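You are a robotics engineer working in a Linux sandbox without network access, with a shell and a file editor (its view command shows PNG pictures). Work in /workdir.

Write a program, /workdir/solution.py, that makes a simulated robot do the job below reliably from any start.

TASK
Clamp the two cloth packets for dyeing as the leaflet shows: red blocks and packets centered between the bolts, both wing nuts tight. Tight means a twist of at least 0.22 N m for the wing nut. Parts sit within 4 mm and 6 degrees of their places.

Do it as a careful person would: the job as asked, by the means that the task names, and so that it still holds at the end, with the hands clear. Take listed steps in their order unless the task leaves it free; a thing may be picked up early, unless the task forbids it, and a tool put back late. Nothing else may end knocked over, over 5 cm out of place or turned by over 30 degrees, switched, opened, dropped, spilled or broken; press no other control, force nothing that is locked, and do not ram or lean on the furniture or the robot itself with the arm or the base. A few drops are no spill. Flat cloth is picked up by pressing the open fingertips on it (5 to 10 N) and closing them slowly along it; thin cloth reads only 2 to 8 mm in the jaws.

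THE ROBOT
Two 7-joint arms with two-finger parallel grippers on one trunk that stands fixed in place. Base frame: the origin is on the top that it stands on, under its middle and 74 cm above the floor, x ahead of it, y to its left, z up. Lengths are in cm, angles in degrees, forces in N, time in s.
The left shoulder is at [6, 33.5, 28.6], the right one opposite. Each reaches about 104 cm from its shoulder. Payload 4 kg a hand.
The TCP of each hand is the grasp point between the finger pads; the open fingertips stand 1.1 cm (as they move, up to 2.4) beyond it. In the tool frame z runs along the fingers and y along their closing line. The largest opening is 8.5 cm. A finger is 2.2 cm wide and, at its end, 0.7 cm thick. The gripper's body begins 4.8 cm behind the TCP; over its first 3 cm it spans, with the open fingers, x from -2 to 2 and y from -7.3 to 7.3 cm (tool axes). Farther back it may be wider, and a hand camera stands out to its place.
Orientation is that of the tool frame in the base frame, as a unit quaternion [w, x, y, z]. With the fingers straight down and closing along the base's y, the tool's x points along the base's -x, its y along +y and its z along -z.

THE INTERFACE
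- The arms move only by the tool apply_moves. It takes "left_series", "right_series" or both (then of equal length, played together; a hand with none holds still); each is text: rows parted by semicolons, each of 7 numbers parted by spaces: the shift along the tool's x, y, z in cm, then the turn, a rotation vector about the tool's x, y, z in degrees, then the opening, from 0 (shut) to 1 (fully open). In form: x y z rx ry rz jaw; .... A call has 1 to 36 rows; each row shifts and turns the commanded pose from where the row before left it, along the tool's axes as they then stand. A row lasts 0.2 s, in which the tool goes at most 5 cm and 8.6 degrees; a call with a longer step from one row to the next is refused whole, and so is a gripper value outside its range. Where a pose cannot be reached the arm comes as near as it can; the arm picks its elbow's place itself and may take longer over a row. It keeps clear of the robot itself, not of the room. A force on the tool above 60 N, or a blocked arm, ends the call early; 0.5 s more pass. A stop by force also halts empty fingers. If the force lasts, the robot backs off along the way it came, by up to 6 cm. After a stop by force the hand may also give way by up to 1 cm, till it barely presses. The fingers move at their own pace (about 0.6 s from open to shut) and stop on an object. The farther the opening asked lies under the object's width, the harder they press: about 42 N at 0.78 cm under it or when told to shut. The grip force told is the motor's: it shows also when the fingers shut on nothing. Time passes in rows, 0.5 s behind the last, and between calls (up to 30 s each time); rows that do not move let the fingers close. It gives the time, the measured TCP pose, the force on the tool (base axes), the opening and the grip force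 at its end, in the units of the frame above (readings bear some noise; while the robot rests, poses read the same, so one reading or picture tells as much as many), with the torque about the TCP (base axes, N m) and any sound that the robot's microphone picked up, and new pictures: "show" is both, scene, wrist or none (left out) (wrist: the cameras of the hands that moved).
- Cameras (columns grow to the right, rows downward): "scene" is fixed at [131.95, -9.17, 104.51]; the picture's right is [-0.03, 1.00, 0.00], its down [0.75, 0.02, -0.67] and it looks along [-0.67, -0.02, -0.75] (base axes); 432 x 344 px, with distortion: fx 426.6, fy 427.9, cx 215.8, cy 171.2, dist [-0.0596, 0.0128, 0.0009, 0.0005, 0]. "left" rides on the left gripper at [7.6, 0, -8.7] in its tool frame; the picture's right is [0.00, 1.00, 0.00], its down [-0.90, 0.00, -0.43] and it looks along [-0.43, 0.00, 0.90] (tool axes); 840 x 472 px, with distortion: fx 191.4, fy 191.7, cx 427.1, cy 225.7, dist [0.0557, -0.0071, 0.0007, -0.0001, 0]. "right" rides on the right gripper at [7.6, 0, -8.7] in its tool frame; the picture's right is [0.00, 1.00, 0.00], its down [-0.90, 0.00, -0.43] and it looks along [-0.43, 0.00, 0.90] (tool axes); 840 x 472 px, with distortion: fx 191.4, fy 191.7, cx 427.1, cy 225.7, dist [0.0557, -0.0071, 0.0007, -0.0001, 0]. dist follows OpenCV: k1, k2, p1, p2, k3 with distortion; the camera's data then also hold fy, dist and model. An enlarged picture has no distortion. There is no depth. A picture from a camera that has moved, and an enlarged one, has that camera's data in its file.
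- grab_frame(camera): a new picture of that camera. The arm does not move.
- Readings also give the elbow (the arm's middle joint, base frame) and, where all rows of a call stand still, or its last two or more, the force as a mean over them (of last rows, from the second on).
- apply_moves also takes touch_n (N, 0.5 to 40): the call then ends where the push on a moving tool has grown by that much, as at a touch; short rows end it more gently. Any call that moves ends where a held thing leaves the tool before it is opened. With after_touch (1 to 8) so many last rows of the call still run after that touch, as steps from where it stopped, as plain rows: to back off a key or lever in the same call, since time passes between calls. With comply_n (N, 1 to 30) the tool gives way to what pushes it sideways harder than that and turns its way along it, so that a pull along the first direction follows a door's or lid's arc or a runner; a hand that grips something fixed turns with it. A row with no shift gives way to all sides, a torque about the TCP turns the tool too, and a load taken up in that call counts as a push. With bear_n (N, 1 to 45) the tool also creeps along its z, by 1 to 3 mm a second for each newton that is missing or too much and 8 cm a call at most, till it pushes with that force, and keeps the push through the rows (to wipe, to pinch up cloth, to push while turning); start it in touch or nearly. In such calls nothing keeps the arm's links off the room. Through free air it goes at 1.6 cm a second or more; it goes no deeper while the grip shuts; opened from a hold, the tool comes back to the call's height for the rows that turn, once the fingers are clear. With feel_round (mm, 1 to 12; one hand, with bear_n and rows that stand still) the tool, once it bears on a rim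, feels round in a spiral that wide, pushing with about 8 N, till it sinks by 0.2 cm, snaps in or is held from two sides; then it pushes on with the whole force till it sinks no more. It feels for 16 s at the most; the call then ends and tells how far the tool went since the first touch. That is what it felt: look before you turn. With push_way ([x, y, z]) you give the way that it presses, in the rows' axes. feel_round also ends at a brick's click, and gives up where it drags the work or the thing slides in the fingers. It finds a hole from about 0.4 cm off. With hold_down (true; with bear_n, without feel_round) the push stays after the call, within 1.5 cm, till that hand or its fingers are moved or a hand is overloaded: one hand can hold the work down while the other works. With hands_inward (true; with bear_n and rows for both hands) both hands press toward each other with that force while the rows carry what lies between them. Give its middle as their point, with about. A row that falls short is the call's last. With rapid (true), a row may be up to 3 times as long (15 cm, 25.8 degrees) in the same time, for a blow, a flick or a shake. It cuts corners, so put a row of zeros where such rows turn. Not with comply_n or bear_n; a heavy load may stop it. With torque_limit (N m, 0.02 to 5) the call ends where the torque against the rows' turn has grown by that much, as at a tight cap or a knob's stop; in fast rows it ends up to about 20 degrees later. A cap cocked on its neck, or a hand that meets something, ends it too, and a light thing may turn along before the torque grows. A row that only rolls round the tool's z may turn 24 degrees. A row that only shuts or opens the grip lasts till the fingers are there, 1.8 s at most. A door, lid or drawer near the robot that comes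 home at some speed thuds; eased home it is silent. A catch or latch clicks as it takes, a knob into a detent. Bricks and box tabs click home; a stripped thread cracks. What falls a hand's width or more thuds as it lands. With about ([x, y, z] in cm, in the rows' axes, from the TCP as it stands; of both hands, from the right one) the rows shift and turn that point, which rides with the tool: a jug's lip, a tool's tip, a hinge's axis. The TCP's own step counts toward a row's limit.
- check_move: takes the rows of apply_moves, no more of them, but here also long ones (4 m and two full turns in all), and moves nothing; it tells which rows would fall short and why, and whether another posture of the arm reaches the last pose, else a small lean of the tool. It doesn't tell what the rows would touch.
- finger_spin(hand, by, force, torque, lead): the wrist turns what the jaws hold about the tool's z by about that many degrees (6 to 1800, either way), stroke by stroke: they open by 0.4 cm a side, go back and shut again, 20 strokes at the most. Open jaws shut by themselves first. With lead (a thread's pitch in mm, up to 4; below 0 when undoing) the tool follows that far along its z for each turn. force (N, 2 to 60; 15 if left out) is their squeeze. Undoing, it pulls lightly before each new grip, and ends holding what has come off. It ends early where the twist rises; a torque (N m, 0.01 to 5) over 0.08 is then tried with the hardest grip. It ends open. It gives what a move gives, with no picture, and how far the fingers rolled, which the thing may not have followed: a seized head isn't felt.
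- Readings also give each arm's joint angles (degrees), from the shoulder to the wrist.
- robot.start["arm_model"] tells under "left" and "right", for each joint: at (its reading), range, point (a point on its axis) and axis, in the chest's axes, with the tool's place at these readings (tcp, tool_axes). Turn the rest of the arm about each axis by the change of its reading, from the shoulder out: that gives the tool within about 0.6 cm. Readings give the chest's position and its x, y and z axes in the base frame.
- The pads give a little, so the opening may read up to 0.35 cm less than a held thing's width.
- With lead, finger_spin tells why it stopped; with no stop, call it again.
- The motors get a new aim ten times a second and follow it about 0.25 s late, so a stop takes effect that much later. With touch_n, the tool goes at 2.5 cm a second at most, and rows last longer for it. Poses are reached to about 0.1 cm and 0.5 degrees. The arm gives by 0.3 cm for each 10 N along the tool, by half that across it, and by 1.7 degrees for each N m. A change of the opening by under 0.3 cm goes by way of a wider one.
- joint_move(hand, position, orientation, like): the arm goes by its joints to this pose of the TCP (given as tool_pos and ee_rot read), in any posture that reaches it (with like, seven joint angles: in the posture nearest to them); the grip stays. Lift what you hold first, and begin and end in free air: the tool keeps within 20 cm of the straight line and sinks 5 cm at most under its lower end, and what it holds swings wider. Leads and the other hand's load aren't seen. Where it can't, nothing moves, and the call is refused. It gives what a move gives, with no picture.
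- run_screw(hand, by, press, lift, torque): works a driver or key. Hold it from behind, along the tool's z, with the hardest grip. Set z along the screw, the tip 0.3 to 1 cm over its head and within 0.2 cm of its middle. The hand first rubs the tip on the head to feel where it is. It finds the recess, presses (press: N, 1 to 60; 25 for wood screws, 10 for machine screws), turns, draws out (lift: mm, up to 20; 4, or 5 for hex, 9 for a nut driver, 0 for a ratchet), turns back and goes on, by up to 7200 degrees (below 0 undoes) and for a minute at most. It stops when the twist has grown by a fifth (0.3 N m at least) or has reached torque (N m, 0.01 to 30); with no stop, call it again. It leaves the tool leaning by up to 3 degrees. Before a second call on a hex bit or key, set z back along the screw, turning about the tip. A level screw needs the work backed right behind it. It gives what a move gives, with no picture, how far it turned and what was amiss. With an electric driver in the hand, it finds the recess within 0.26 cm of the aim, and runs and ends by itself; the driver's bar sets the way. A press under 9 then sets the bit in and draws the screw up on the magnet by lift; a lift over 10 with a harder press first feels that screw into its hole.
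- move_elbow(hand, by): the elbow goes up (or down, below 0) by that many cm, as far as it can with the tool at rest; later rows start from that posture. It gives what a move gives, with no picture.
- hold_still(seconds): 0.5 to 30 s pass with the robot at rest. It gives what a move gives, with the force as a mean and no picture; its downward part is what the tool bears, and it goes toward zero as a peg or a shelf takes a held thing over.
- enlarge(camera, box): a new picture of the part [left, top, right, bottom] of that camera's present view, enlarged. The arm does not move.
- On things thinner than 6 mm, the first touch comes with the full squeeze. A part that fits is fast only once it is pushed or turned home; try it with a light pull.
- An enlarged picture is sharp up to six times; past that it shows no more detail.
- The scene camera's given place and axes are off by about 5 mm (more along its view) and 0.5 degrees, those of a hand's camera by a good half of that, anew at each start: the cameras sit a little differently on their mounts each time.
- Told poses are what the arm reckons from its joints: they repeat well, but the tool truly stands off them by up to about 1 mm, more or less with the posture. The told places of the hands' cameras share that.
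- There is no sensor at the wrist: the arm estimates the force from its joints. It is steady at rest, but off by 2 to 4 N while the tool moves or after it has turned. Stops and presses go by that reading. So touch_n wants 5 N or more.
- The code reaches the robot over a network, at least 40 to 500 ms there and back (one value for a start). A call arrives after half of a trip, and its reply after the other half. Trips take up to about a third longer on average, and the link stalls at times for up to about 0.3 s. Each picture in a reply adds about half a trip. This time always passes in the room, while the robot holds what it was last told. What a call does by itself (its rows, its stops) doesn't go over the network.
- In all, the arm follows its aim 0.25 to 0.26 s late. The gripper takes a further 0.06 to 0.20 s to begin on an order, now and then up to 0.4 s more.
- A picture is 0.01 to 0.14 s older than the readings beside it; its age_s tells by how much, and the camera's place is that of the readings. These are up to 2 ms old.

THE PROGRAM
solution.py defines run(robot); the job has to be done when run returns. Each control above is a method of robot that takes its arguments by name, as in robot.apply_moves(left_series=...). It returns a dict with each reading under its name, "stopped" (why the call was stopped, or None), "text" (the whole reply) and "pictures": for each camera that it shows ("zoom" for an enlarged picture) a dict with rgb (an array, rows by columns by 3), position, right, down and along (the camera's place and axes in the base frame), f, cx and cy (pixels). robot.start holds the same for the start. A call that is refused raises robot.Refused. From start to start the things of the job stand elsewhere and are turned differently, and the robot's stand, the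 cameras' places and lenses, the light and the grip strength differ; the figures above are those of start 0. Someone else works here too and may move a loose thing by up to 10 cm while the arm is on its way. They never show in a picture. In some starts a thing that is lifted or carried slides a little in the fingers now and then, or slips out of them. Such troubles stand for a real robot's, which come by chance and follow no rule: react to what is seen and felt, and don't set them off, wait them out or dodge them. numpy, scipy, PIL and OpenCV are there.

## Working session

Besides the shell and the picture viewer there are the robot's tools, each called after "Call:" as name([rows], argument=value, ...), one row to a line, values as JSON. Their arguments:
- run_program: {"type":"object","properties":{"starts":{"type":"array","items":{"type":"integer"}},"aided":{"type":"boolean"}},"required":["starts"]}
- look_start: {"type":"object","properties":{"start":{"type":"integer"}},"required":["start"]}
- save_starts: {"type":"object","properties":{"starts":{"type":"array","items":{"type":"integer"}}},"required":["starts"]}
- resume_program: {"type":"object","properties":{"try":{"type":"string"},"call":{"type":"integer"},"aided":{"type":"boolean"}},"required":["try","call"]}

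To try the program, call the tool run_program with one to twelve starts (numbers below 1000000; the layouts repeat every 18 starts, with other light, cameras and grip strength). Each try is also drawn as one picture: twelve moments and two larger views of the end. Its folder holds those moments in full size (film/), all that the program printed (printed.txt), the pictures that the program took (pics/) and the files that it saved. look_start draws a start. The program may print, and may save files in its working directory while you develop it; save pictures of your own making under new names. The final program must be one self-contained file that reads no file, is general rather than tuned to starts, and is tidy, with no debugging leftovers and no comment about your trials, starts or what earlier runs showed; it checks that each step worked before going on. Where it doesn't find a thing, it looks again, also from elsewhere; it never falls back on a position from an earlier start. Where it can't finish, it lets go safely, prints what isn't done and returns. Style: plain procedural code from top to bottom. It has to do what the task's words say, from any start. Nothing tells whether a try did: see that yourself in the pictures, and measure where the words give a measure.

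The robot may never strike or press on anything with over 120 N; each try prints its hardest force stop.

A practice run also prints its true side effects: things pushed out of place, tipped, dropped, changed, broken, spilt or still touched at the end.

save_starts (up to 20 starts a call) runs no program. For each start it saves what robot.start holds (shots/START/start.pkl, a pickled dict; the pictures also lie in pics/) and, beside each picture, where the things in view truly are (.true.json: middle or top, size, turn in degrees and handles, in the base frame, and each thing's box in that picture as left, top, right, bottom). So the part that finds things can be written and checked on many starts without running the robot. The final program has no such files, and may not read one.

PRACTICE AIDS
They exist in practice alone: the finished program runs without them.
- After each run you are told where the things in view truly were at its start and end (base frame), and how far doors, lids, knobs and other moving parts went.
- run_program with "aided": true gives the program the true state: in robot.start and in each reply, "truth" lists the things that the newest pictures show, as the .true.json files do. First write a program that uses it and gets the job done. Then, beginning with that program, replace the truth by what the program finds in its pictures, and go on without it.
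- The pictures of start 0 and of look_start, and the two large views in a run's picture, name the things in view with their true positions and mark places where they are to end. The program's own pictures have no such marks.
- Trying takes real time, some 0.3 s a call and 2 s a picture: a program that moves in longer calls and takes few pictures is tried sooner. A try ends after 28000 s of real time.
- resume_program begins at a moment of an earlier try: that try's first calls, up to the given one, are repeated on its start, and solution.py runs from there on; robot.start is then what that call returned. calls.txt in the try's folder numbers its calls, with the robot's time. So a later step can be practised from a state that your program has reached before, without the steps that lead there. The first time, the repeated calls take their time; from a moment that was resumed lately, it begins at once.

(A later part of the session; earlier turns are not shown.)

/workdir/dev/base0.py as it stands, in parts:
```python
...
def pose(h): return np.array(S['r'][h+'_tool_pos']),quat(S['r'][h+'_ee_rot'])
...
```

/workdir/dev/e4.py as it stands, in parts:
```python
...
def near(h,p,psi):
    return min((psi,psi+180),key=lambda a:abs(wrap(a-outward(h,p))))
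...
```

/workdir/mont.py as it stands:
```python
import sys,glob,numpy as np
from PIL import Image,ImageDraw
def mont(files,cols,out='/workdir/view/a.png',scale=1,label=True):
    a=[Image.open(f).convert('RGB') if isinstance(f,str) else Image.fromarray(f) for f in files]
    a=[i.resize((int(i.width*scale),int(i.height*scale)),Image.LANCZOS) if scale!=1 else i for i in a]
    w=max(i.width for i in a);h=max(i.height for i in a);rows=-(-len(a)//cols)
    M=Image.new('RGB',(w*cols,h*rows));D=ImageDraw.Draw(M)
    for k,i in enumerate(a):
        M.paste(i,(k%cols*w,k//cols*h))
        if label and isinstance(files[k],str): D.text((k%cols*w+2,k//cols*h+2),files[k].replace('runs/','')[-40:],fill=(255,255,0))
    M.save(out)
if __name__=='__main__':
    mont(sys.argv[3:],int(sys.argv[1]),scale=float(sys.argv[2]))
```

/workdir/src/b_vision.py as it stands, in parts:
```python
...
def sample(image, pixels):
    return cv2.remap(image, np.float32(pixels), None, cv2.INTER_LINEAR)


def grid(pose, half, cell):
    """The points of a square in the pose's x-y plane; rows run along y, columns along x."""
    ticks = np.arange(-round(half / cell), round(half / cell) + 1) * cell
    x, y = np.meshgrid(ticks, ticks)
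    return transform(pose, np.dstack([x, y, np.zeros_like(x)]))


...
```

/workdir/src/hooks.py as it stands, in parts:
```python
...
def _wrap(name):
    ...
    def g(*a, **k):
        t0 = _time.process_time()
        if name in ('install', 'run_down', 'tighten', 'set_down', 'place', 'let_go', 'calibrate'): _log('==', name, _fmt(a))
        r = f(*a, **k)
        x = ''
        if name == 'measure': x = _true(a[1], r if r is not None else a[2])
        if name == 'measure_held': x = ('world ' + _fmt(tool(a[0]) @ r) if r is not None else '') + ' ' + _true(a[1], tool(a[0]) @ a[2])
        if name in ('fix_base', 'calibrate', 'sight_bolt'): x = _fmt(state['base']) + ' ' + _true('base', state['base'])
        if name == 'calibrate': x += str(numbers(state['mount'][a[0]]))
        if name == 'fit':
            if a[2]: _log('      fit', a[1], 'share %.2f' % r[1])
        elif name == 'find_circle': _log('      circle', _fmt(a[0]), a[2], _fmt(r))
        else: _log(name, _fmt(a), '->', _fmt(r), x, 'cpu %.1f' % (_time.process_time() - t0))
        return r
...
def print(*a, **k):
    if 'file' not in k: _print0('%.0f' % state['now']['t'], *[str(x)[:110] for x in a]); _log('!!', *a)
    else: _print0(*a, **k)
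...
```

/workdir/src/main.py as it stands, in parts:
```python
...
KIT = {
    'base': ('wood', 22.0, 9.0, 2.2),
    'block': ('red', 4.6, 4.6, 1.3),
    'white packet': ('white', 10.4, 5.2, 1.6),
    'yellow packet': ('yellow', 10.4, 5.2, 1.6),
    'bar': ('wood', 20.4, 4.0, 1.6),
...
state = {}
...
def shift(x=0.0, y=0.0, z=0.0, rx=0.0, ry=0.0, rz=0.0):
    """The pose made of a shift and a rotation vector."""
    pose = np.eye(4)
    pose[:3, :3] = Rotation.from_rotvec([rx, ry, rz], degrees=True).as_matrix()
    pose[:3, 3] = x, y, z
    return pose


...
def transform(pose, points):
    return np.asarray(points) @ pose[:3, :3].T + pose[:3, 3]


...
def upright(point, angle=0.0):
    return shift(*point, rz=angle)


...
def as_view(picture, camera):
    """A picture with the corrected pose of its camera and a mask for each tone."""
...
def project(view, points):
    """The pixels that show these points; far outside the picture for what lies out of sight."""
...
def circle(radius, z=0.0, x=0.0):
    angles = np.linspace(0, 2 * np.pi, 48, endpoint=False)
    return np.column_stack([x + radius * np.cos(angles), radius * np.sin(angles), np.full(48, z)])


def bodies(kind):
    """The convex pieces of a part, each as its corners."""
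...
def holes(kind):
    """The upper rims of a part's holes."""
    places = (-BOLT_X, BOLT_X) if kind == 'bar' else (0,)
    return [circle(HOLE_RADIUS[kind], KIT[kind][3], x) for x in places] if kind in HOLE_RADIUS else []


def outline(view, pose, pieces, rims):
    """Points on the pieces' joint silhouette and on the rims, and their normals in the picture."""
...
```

View /workdir/runs/016_start11/film.png

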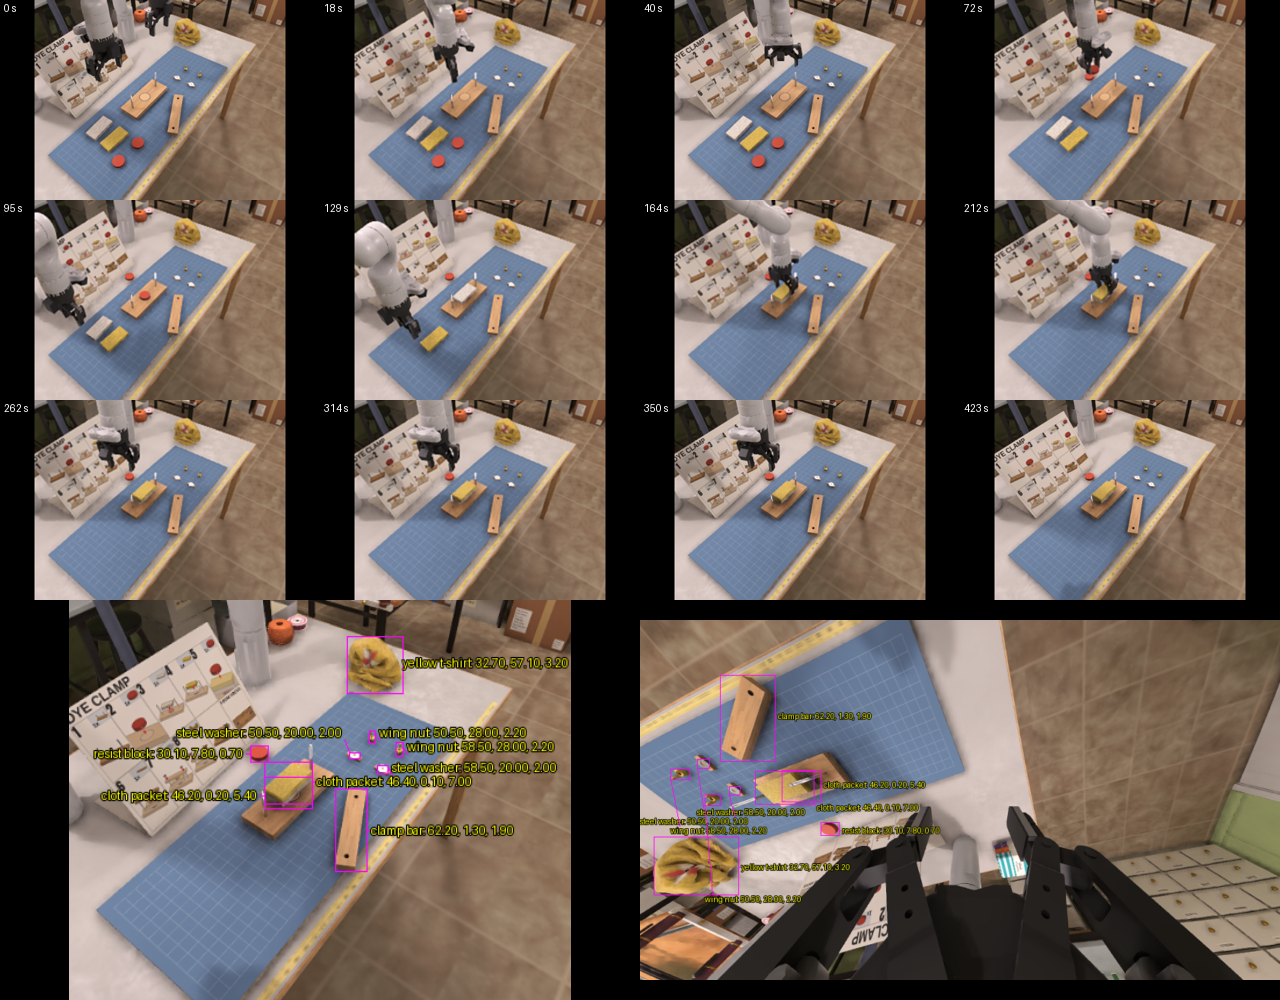

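```bash
cd /workdir && sed -i 's/cpu %.1f/c%.1f/' src/hooks.py; awk '$1>146 && $1<245' runs/016_start11/log.txt | grep -v 'circle\|truth' | cut -c1-200 | head -70; awk '$1>12 && $1<39' runs/016_start11/log.txt | grep 'circle\|fit' | head -24
```

```text
 151.7    #80 r 26 {'touch_n': 6} D[46.44 0.13 8.46|h90.0 t0.2] w 5.2 F [0.5, 1.2, 5.0] Tz 0.06 J7 33.6  
 153.3    #81 r 2  D[46.44 0.14 8.47|h90.0 t0.2] w 6.56 F [2.0, 1.1, -0.2] Tz 0.05 J7 33.6  
 153.3 place (right yellow packet 6.20 0) -> None  cpu 0.3
 157.3    #82 r 17  D[41.27 0.02 17.94|h0.2 t0.6] w 6.56 F [1.7, 3.0, 1.9] Tz -0.09 J7 -45.5  
 157.3 fix_base (view83) -> True [46.36 0.06 1.10|h90.1 t0.0] TRUE [46.5, 0.0, 6.4] y90.0 t0 z1.1 cpu 0.0
 157.3 spot (view83 yellow packet [46.36 0.06 6.20|h90.1 t0.0] 5) -> ([46.36 0.06 6.20|h90.0 t0.0])  cpu 0.1
 157.3       fit yellow share 0.81
 157.3 measure (view83 yellow packet [46.36 0.06 6.20|h90.0 t0.0]) -> [46.34 0.31 6.20|h90.1 t0.0] TRUE [46.5, 0.2, 7.0] y90.0 t0 z6.2 cpu 0.0
 157.3 find_on_clamp (right yellow packet 6.20 0) -> [46.34 0.31 6.20|h90.1 t0.0]  cpu 0.3
 157.3 plan_grasp (right yellow packet [46.34 0.31 6.20|h90.1 t0.0] None) -> (D[46.34 0.31 8.44|h90.1 t0.0] 7.20)  cpu 0.0
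 161.0    #84 r 14  D[46.26 0.29 11.90|h90.2 t0.5] w 7.16 F [-1.0, 0.2, 2.2] Tz 0.07 J7 34.7  
 161.0       fit yellow share 0.81
 161.0 measure (view85 yellow packet [46.34 0.31 6.20|h90.1 t0.0]) -> [46.36 0.16 6.20|h89.8 t0.0] TRUE [46.5, 0.2, 7.0] y90.0 t0 z6.2 cpu 0.0
 163.6    #86 r 9 {'touch_n': 8} D[46.26 0.31 8.46|h90.2 t0.5] w 7.16 F [1.1, 1.6, 0.3] Tz -0.08 J7 33.5  
 165.5    #87 r 2  D[46.29 0.32 8.49|h90.2 t0.6] w 5.2 F [0.9, 1.5, -1.1] Tz -0.04 J7 33.4  
 166.7    #88 r 3  D[46.20 0.30 11.97|h90.2 t0.6] w 5.2 F [1.4, 1.6, -1.0] Tz 0.06 J7 34.6  
 166.7 pick (right yellow packet [46.34 0.31 6.20|h90.1 t0.0] None) -> D[-0.00 0.00 2.29|h0.0 t0.0]  cpu 0.1
 166.7 == place (right yellow packet 6.20 0)
 170.4    #89 r 16  D[41.25 0.03 17.95|h0.2 t0.4] w 5.2 F [0.8, 1.7, -0.9] Tz -0.1 J7 -45.0  
 170.4 fix_base (view90) -> True [46.37 0.05 1.10|h90.0 t0.0] TRUE [46.5, 0.0, 6.4] y90.0 t0 z1.1 cpu 0.1
 174.3    #91 r 15  D[46.29 0.06 10.99|h89.9 t0.5] w 5.2 F [-0.1, 0.2, 0.5] Tz -0.09 J7 35.0  
 174.3       fit yellow share 0.95
 174.3 measure_held (right yellow packet D[-0.00 0.00 2.29|h0.0 t0.0]) -> D[-0.24 -0.08 2.62|h-0.1 t0.3] world [46.23 -0.16 8.37|h90.1 t0.7] TRUE [46.3, -0.1, 9.5] y90.0 t0 z8.6 cpu 0.1
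 175.3    #93 r 1  D[46.35 0.22 11.30|h89.8 t0.4] w 5.2 F [0.4, 0.0, -3.0] Tz -0.09 J7 35.0  
 176.0    #94 r 1  D[46.44 0.30 11.27|h89.8 t0.4] w 5.2 F [0.0, 0.7, -1.0] Tz -0.03 J7 35.1  
 181.8    #95 r 26 {'touch_n': 6} D[46.48 0.34 8.49|h89.8 t0.3] w 5.2 F [-0.5, -0.2, 4.6] Tz -0.08 J7 34.2  
 183.4    #96 r 2  D[46.48 0.33 8.50|h89.8 t0.3] w 6.56 F [1.6, 0.3, 0.3] Tz 0.01 J7 34.2  
 183.4 place (right yellow packet 6.20 0) -> None  cpu 0.3
 187.4    #97 r 17  D[41.26 0.05 17.97|h-0.1 t0.4] w 6.56 F [2.1, 0.6, -0.1] Tz -0.17 J7 -45.0  
 187.4 fix_base (view98) -> True [46.36 0.03 1.10|h90.1 t0.0] TRUE [46.5, 0.0, 6.4] y90.0 t0 z1.1 cpu 0.1
 187.4 spot (view98 yellow packet [46.36 0.03 6.20|h90.1 t0.0] 5) -> ([46.36 0.03 6.20|h90.0 t0.0])  cpu 0.1
 187.4       fit yellow share 0.81
 187.4 measure (view98 yellow packet [46.36 0.03 6.20|h90.0 t0.0]) -> [46.38 0.32 6.20|h89.9 t0.0] TRUE [46.5, 0.2, 7.0] y90.0 t0 z6.2 cpu 0.0
 187.4 find_on_clamp (right yellow packet 6.20 0) -> [46.38 0.32 6.20|h89.9 t0.0]  cpu 0.4
 187.4 plan_grasp (right yellow packet [46.38 0.32 6.20|h89.9 t0.0] None) -> (D[46.38 0.32 8.44|h89.9 t0.0] 7.20)  cpu 0.0
 191.2    #99 r 14  D[46.34 0.29 11.90|h90.0 t0.6] w 7.16 F [-0.3, 0.0, 1.4] Tz -0.1 J7 35.1  
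 191.2       fit yellow share 0.81
 191.2 measure (view100 yellow packet [46.38 0.32 6.20|h89.9 t0.0]) -> [46.36 0.22 6.20|h89.5 t0.0] TRUE [46.4, 0.1, 5.4] y90.0 t0 z4.6 cpu 0.0
 193.8    #101 r 9 {'touch_n': 8} D[46.30 0.27 8.43|h89.9 t0.6] w 7.16 F [1.3, -1.0, 0.5] Tz 0.01 J7 33.9  
 195.7    #102 r 2  D[46.31 0.28 8.51|h90.0 t0.5] w 5.2 F [2.0, -1.3, 0.7] Tz 0.08 J7 34.2  
 196.8    #103 r 3  D[46.31 0.30 11.99|h90.0 t0.5] w 5.2 F [0.0, -1.5, -1.2] Tz 0.02 J7 35.3  
 196.8 pick (right yellow packet [46.38 0.32 6.20|h89.9 t0.0] None) -> D[0.03 0.00 2.31|h0.0 t0.0]  cpu 0.2
 196.8 == place (right yellow packet 6.20 0)
 200.8    #104 r 16  D[41.28 -0.02 17.94|h-0.1 t0.3] w 5.2 F [2.8, 0.6, 1.0] Tz 0.1 J7 -44.7  
 200.8 fix_base (view105) -> True [46.35 0.07 1.10|h90.0 t0.0] TRUE [46.5, 0.0, 6.4] y90.0 t0 z1.1 cpu 0.0
 204.4    #106 r 14  D[46.29 0.04 11.00|h89.9 t0.4] w 5.2 F [0.4, 0.9, 0.6] Tz -0.02 J7 35.3  
 204.4       fit yellow share 0.94
 204.4 measure_held (right yellow packet D[0.03 0.00 2.31|h0.0 t0.0]) -> D[-0.19 -0.09 2.64|h0.1 t0.1] world [46.21 -0.15 8.36|h89.9 t0.4] TRUE [46.3, -0.1, 9.5] y90.0 t0 z8.7 cpu 0.2
 205.4    #108 r 1  D[46.36 0.21 11.31|h89.9 t0.4] w 5.2 F [0.5, -2.5, -1.0] Tz 0.04 J7 35.4  
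 206.2    #109 r 1  D[46.44 0.26 11.29|h90.4 t0.4] w 5.2 F [0.1, -1.1, -1.3] Tz 0.05 J7 35.9  
 212.0    #110 r 26 {'touch_n': 6} D[46.46 0.29 8.50|h90.4 t0.4] w 5.2 F [-0.1, 1.7, 5.0] Tz 0.02 J7 35.0  
 213.6    #111 r 2  D[46.46 0.28 8.51|h90.4 t0.4] w 6.56 F [0.9, 2.0, 1.4] Tz 0.03 J7 35.0  
 213.6 place (right yellow packet 6.20 0) -> None  cpu 0.3
 217.6    #112 r 17  D[41.23 0.04 17.92|h-0.0 t0.5] w 6.56 F [1.8, 2.9, 1.4] Tz -0.13 J7 -44.6  
 217.6 fix_base (view113) -> True [46.39 0.06 1.10|h90.0 t0.0] TRUE [46.5, 0.0, 6.4] y90.0 t0 z1.1 cpu 0.1
 217.6 spot (view113 yellow packet [46.39 0.06 6.20|h90.0 t0.0] 5) -> ([46.39 0.06 6.20|h90.0 t0.0])  cpu 0.1
 217.6       fit yellow share 0.81
 217.6 measure (view113 yellow packet [46.39 0.06 6.20|h90.0 t0.0]) -> [46.39 0.35 6.20|h90.3 t0.0] TRUE [46.3, 0.2, 5.4] y90.0 t0 z4.6 cpu 0.0
 217.6 find_on_clamp (right yellow packet 6.20 0) -> [46.39 0.35 6.20|h90.3 t0.0]  cpu 0.3
 217.6 plan_grasp (right yellow packet [46.39 0.35 6.20|h90.3 t0.0] None) -> (D[46.39 0.35 8.44|h90.3 t0.0] 7.20)  cpu 0.0
 221.3    #114 r 14  D[46.29 0.32 11.92|h90.3 t0.4] w 7.16 F [0.0, 1.1, 1.8] Tz -0.01 J7 36.0  
 221.3       fit yellow share 0.84
 221.3 measure (view115 yellow packet [46.39 0.35 6.20|h90.3 t0.0]) -> [46.39 0.22 6.20|h90.2 t0.0] TRUE [46.3, 0.2, 5.4] y90.0 t0 z4.6 cpu 0.0
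 223.9    #116 r 9 {'touch_n': 8} D[46.32 0.26 8.41|h90.2 t0.4] w 7.16 F [-0.4, 1.4, -1.0] Tz -0.07 J7 35.0  
 225.2    #117 r 2  D[46.34 0.29 8.47|h90.2 t0.4] w 5.2 F [-0.1, 0.3, -1.0] Tz -0.03 J7 35.0  
 226.4    #118 r 3  D[46.35 0.29 11.95|h90.2 t0.4] w 5.2 F [-1.2, 0.7, 0.1] Tz 0.03 J7 36.0  
 226.4 pick (right yellow packet [46.39 0.35 6.20|h90.3 t0.0] None) -> D[0.06 0.00 2.27|h0.0 t0.0]  cpu 0.1
 226.4 == place (right yellow packet 6.20 0)
 230.2    #119 r 16  D[41.29 -0.01 17.94|h0.2 t0.3] w 5.2 F [-1.0, -0.2, -1.3] Tz -0.17 J7 -44.0  
 230.2 fix_base (view120) -> True [46.37 0.04 1.10|h90.0 t0.0] TRUE [46.5, 0.0, 6.4] y90.0 t0 z1.1 cpu 0.1
  12.5       fit wood share 0.45
  17.7       fit wood share 0.97
  17.7       circle view5 2.4 [46.66 -0.46 3.30|h90.3 t0.0]
  17.7       circle view5 0.31 [46.63 7.68 11.80|h90.3 t0.0]
  17.7       circle view5 0.31 [46.71 -8.64 11.80|h90.3 t0.0]
  20.9       fit wood share 0.97
  20.9       circle view7 2.4 [46.18 -0.47 3.30|h90.3 t0.0]
  20.9       circle view7 0.31 [46.17 7.67 11.80|h90.3 t0.0]
  20.9       circle view7 0.31 [46.25 -8.62 11.80|h90.3 t0.0]
  23.7       fit wood share 0.97
  23.7       circle view9 2.4 [45.90 -0.09 3.30|h90.3 t0.0]
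  23.7       circle view9 0.31 [45.89 8.05 11.80|h90.3 t0.0]
  23.7       circle view9 0.31 [45.98 -8.25 11.80|h90.3 t0.0]
  32.4       fit wood share 0.54
  32.4       circle view12 2.4 [46.89 0.28 3.30|h90.2 t0.0]
  32.4       circle view12 0.31 [46.89 8.11 11.80|h90.2 t0.0]
  32.4       circle view12 0.31 [46.91 -7.57 11.80|h90.2 t0.0]
  35.4       fit wood share 0.56
  35.4       circle view14 2.4 [46.86 -0.25 3.30|h90.1 t0.0]
  35.4       circle view14 0.31 [46.83 7.58 11.80|h90.1 t0.0]
  35.4       circle view14 0.31 [46.85 -8.08 11.80|h90.1 t0.0]
  38.3       fit wood share 0.68
  38.3       circle view16 2.4 [46.39 -0.51 3.30|h90.2 t0.0]
  38.3       circle view16 0.31 [46.38 7.35 11.80|h90.2 t0.0]
```

```bash
cd /workdir && ls runs/016_start11/pics | head -8 && cat > rp.py <<'E'
import sys,pickle,json,glob,os;sys.path.insert(0,'/workdir/src')
import main;from main import *
from PIL import Image
import mont
np.set_printoptions(precision=2,suppress=True,linewidth=200)
N={'block': 'resist block', 'white packet': 'cloth packet', 'yellow packet': 'cloth packet', 'bar': 'clamp bar', 'washer': 'steel washer', 'nut': 'wing nut', 'base': 'clamp base'}
_c={}
def recs(run):
    if run not in _c:
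        d=glob.glob(f'/workdir/runs/{run}*')[0];_c[run]=(d,{r['n']:r for r in pickle.load(open(d+'/rec.pkl','rb'))})
    return _c[run]
def load(run,n,off=0):
    d,R=recs(run);r=R[n]
    state.update(pickle.loads(r['st']));state['now']=r['now']
    f=glob.glob(f'{d}/pics/{n+off:03d}_*.png')[0]
    v=as_view(dict(r['pic'],rgb=np.array(Image.open(f).convert('RGB'))),r['camera']);v['cam']=r['camera'];return v
COL={'mat':(0,0,255),'white':(255,255,255),'wood':(160,90,30),'yellow':(255,255,0),'red':(255,0,0)}
def labels(v):
    return np.uint8(np.clip(sum(v[k][...,None]*np.array(c) for k,c in COL.items()),0,255))
def draw(v,pose,kind,img=None,col=(0,255,0)):
    img=np.uint8(v['rgb']).copy() if img is None else img
    P,_=outline(v,pose,bodies(kind),holes(kind))
    for x,y in project(v,transform(pose,P)): cv2.circle(img,(int(x*8),int(y*8)),10,col,-1,cv2.LINE_AA,3)
    return img
def true(kind,near):
    T=[t for t in state['now'].get('truth') or [] if t['name']==N[kind]]
    return min(T,key=lambda t:np.linalg.norm(np.array(t['centre'])-near[:3,3])) if T else None
E
cat > t7.py <<'E'
from rp import *
ims=[]
for n in (12,78,83,43):
    v=load('016',n);ims+=[np.uint8(v['rgb']),labels(v)]
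mont.mont(ims,2,scale=.8)
E
python3 t7.py
```

```text
000_left.json
000_left.png
000_right.json
000_right.png
000_scene.json
000_scene.png
005_scene.json
005_scene.pngTraceback (most recent call last):
  File "/workdir/t7.py", line 4, in <module>
    v=load('016',n);ims+=[np.uint8(v['rgb']),labels(v)]
  File "/workdir/rp.py", line 15, in load
    f=glob.glob(f'{d}/pics/{n+off:03d}_*.png')[0]
      ~~~~~~~~~~~~~~~~~~~~~~~~~~~~~~~~~~~~~~~~^^^
IndexError: list index out of range
```

View /workdir/view/a.png

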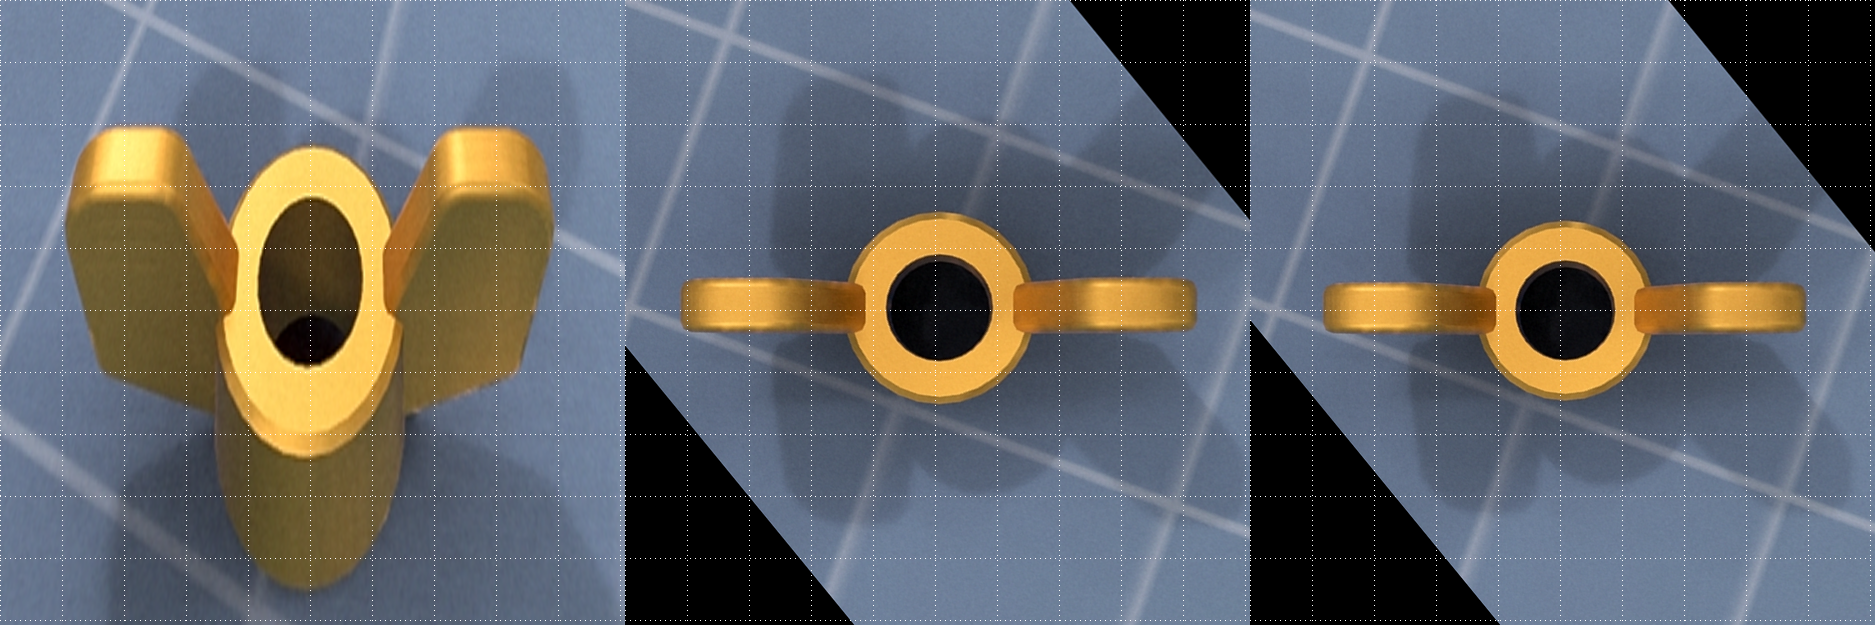

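```bash
cd /workdir && python3 - <<'E'
s=open('rp.py').read()
s=s.replace("""_c[run]=(d,{r['n']:r for r in pickle.load(open(d+'/rec.pkl','rb'))})""","""R=pickle.load(open(d+'/rec.pkl','rb'))
        F=sorted(glob.glob(d+'/pics/*.json'),key=lambda f:int(os.path.basename(f).split('_')[0]));F=[f for f in F if 'true' not in f and not os.path.basename(f).startswith('000')]
        R=[r for r in R if r['n']];assert len(R)==len(F),(len(R),len(F))
        for r,f in zip(R,F): r['file']=f[:-4]+'png'
        _c[run]=(d,{r['n']:r for r in R})""")
s=s.replace("f=glob.glob(f'{d}/pics/{n+off:03d}_*.png')[0]","f=r['file']")
open('rp.py','w').write(s)
E
python3 t7.py
```

```text
(no output)
```

View /workdir/view/a.png

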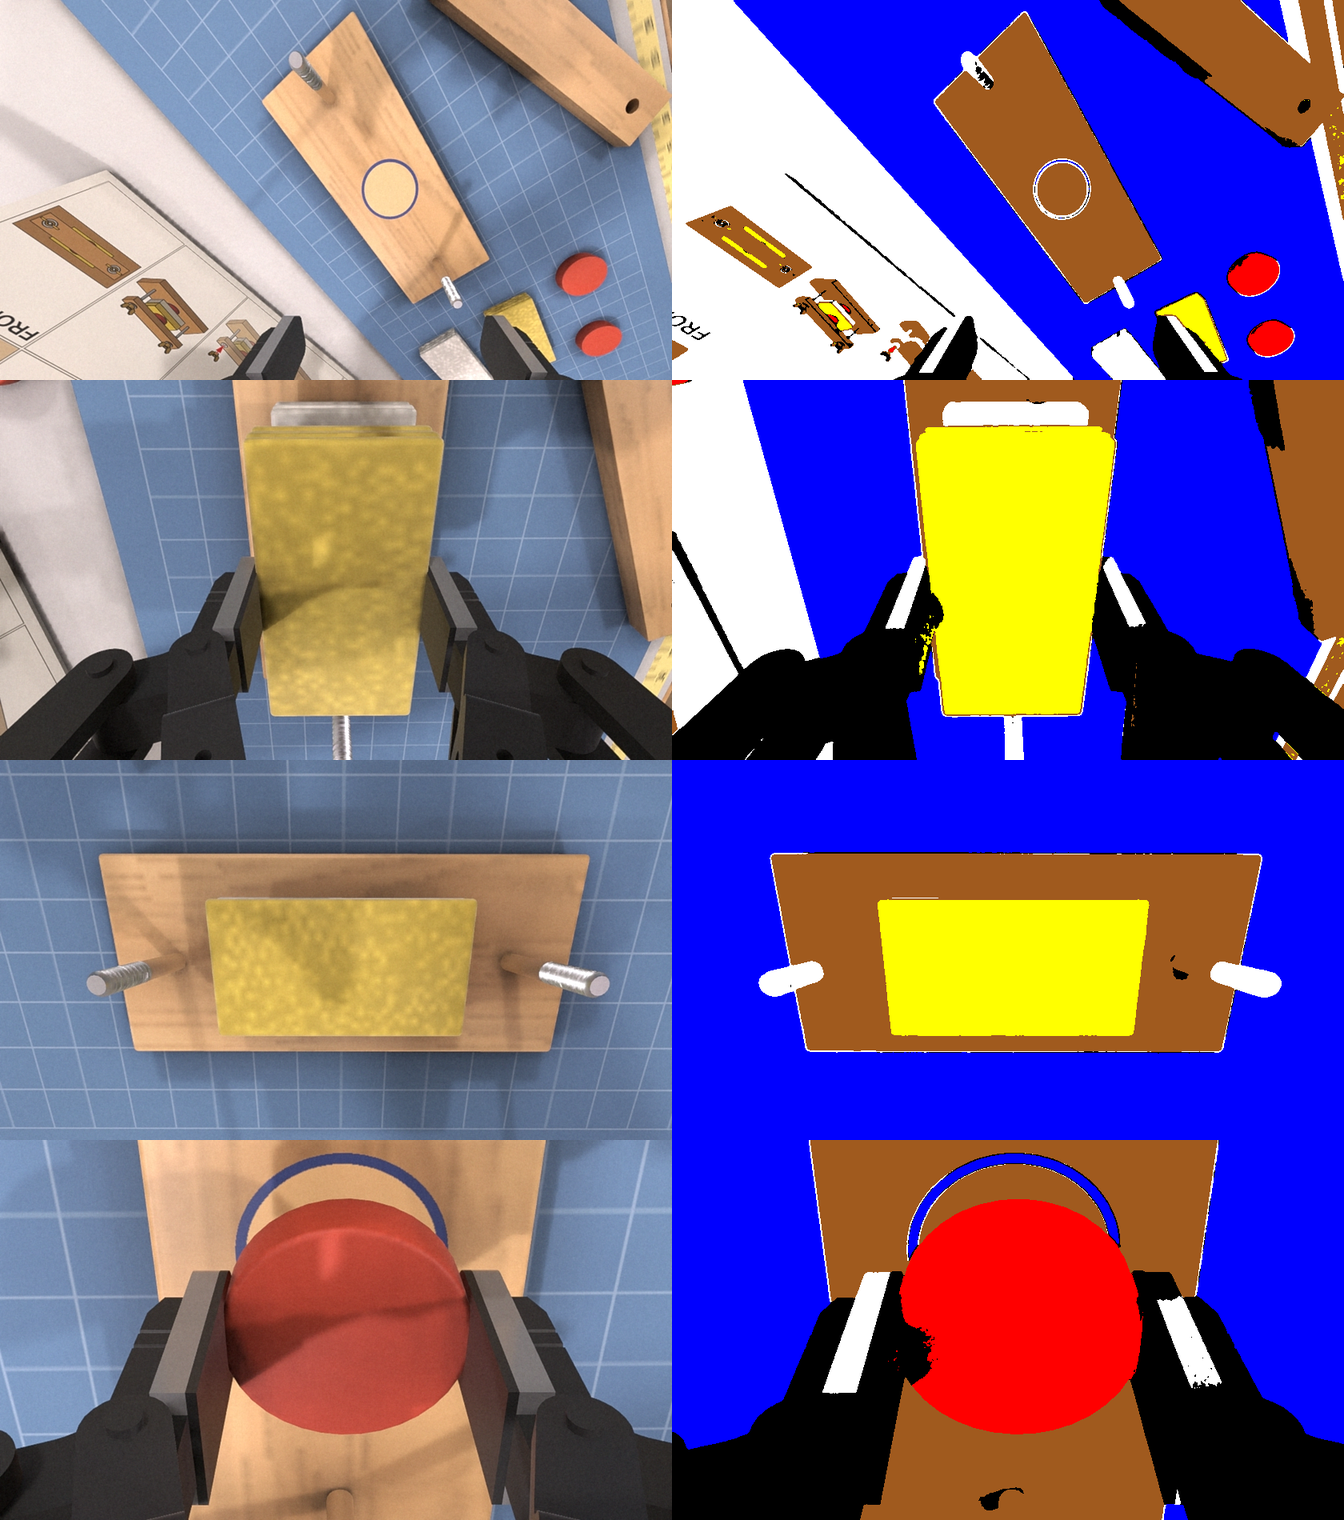

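```bash
cd /workdir && cat > t7.py <<'E'
from rp import *
ims=[]
def size(v,pose,h,tone,half):
    top=pose@shift(z=h);cell=.02
    m=sample(v[tone],project(v,grid(top,half,cell)))>.5
    n,l=cv2.connectedComponents(np.uint8(m));m=l==l[len(l)//2+40,len(l)//2]
    c=len(m)//2
    r=np.where(m[c-40:c+40].mean(0)>.5)[0];q=np.where(m[:,c-40:c+40].mean(1)>.5)[0]
    print(tone,(r[[0,-1]]-c)*cell,(q[[0,-1]]-c)*cell)
    ims.append(np.uint8(sample(v['rgb'],project(v,grid(top,half,.02)))))
for n,k,p in ((52,'white packet',upright([41.33,-22.91,1.1],93)),(69,'yellow packet',upright([49.82,-22.97,1.1],86)),(83,'yellow packet',upright([46.34,.31,6.2],90)),(66,'white packet',upright([46.4,.2,4.6],90)),(20,'block',upright([58.33,-18.95,1.1])),(49,'block',upright([46.33,.17,3.3]))):
    v=load('016',n);size(v,p,KIT[k][3],KIT[k][0],6)
mont.mont(ims,3,scale=.8)
E
python3 t7.py
```

```text
white [-5.12  5.16] [-2.6   2.62]
yellow [-5.    5.16] [-2.54  2.54]
yellow [-5.16  5.  ] [-2.56  2.5 ]
white [-5.14  5.1 ] [-2.62  2.6 ]
red [-2.24  2.26] [-2.24  2.26]
red [-2.24  2.24] [-2.26  2.24]
```

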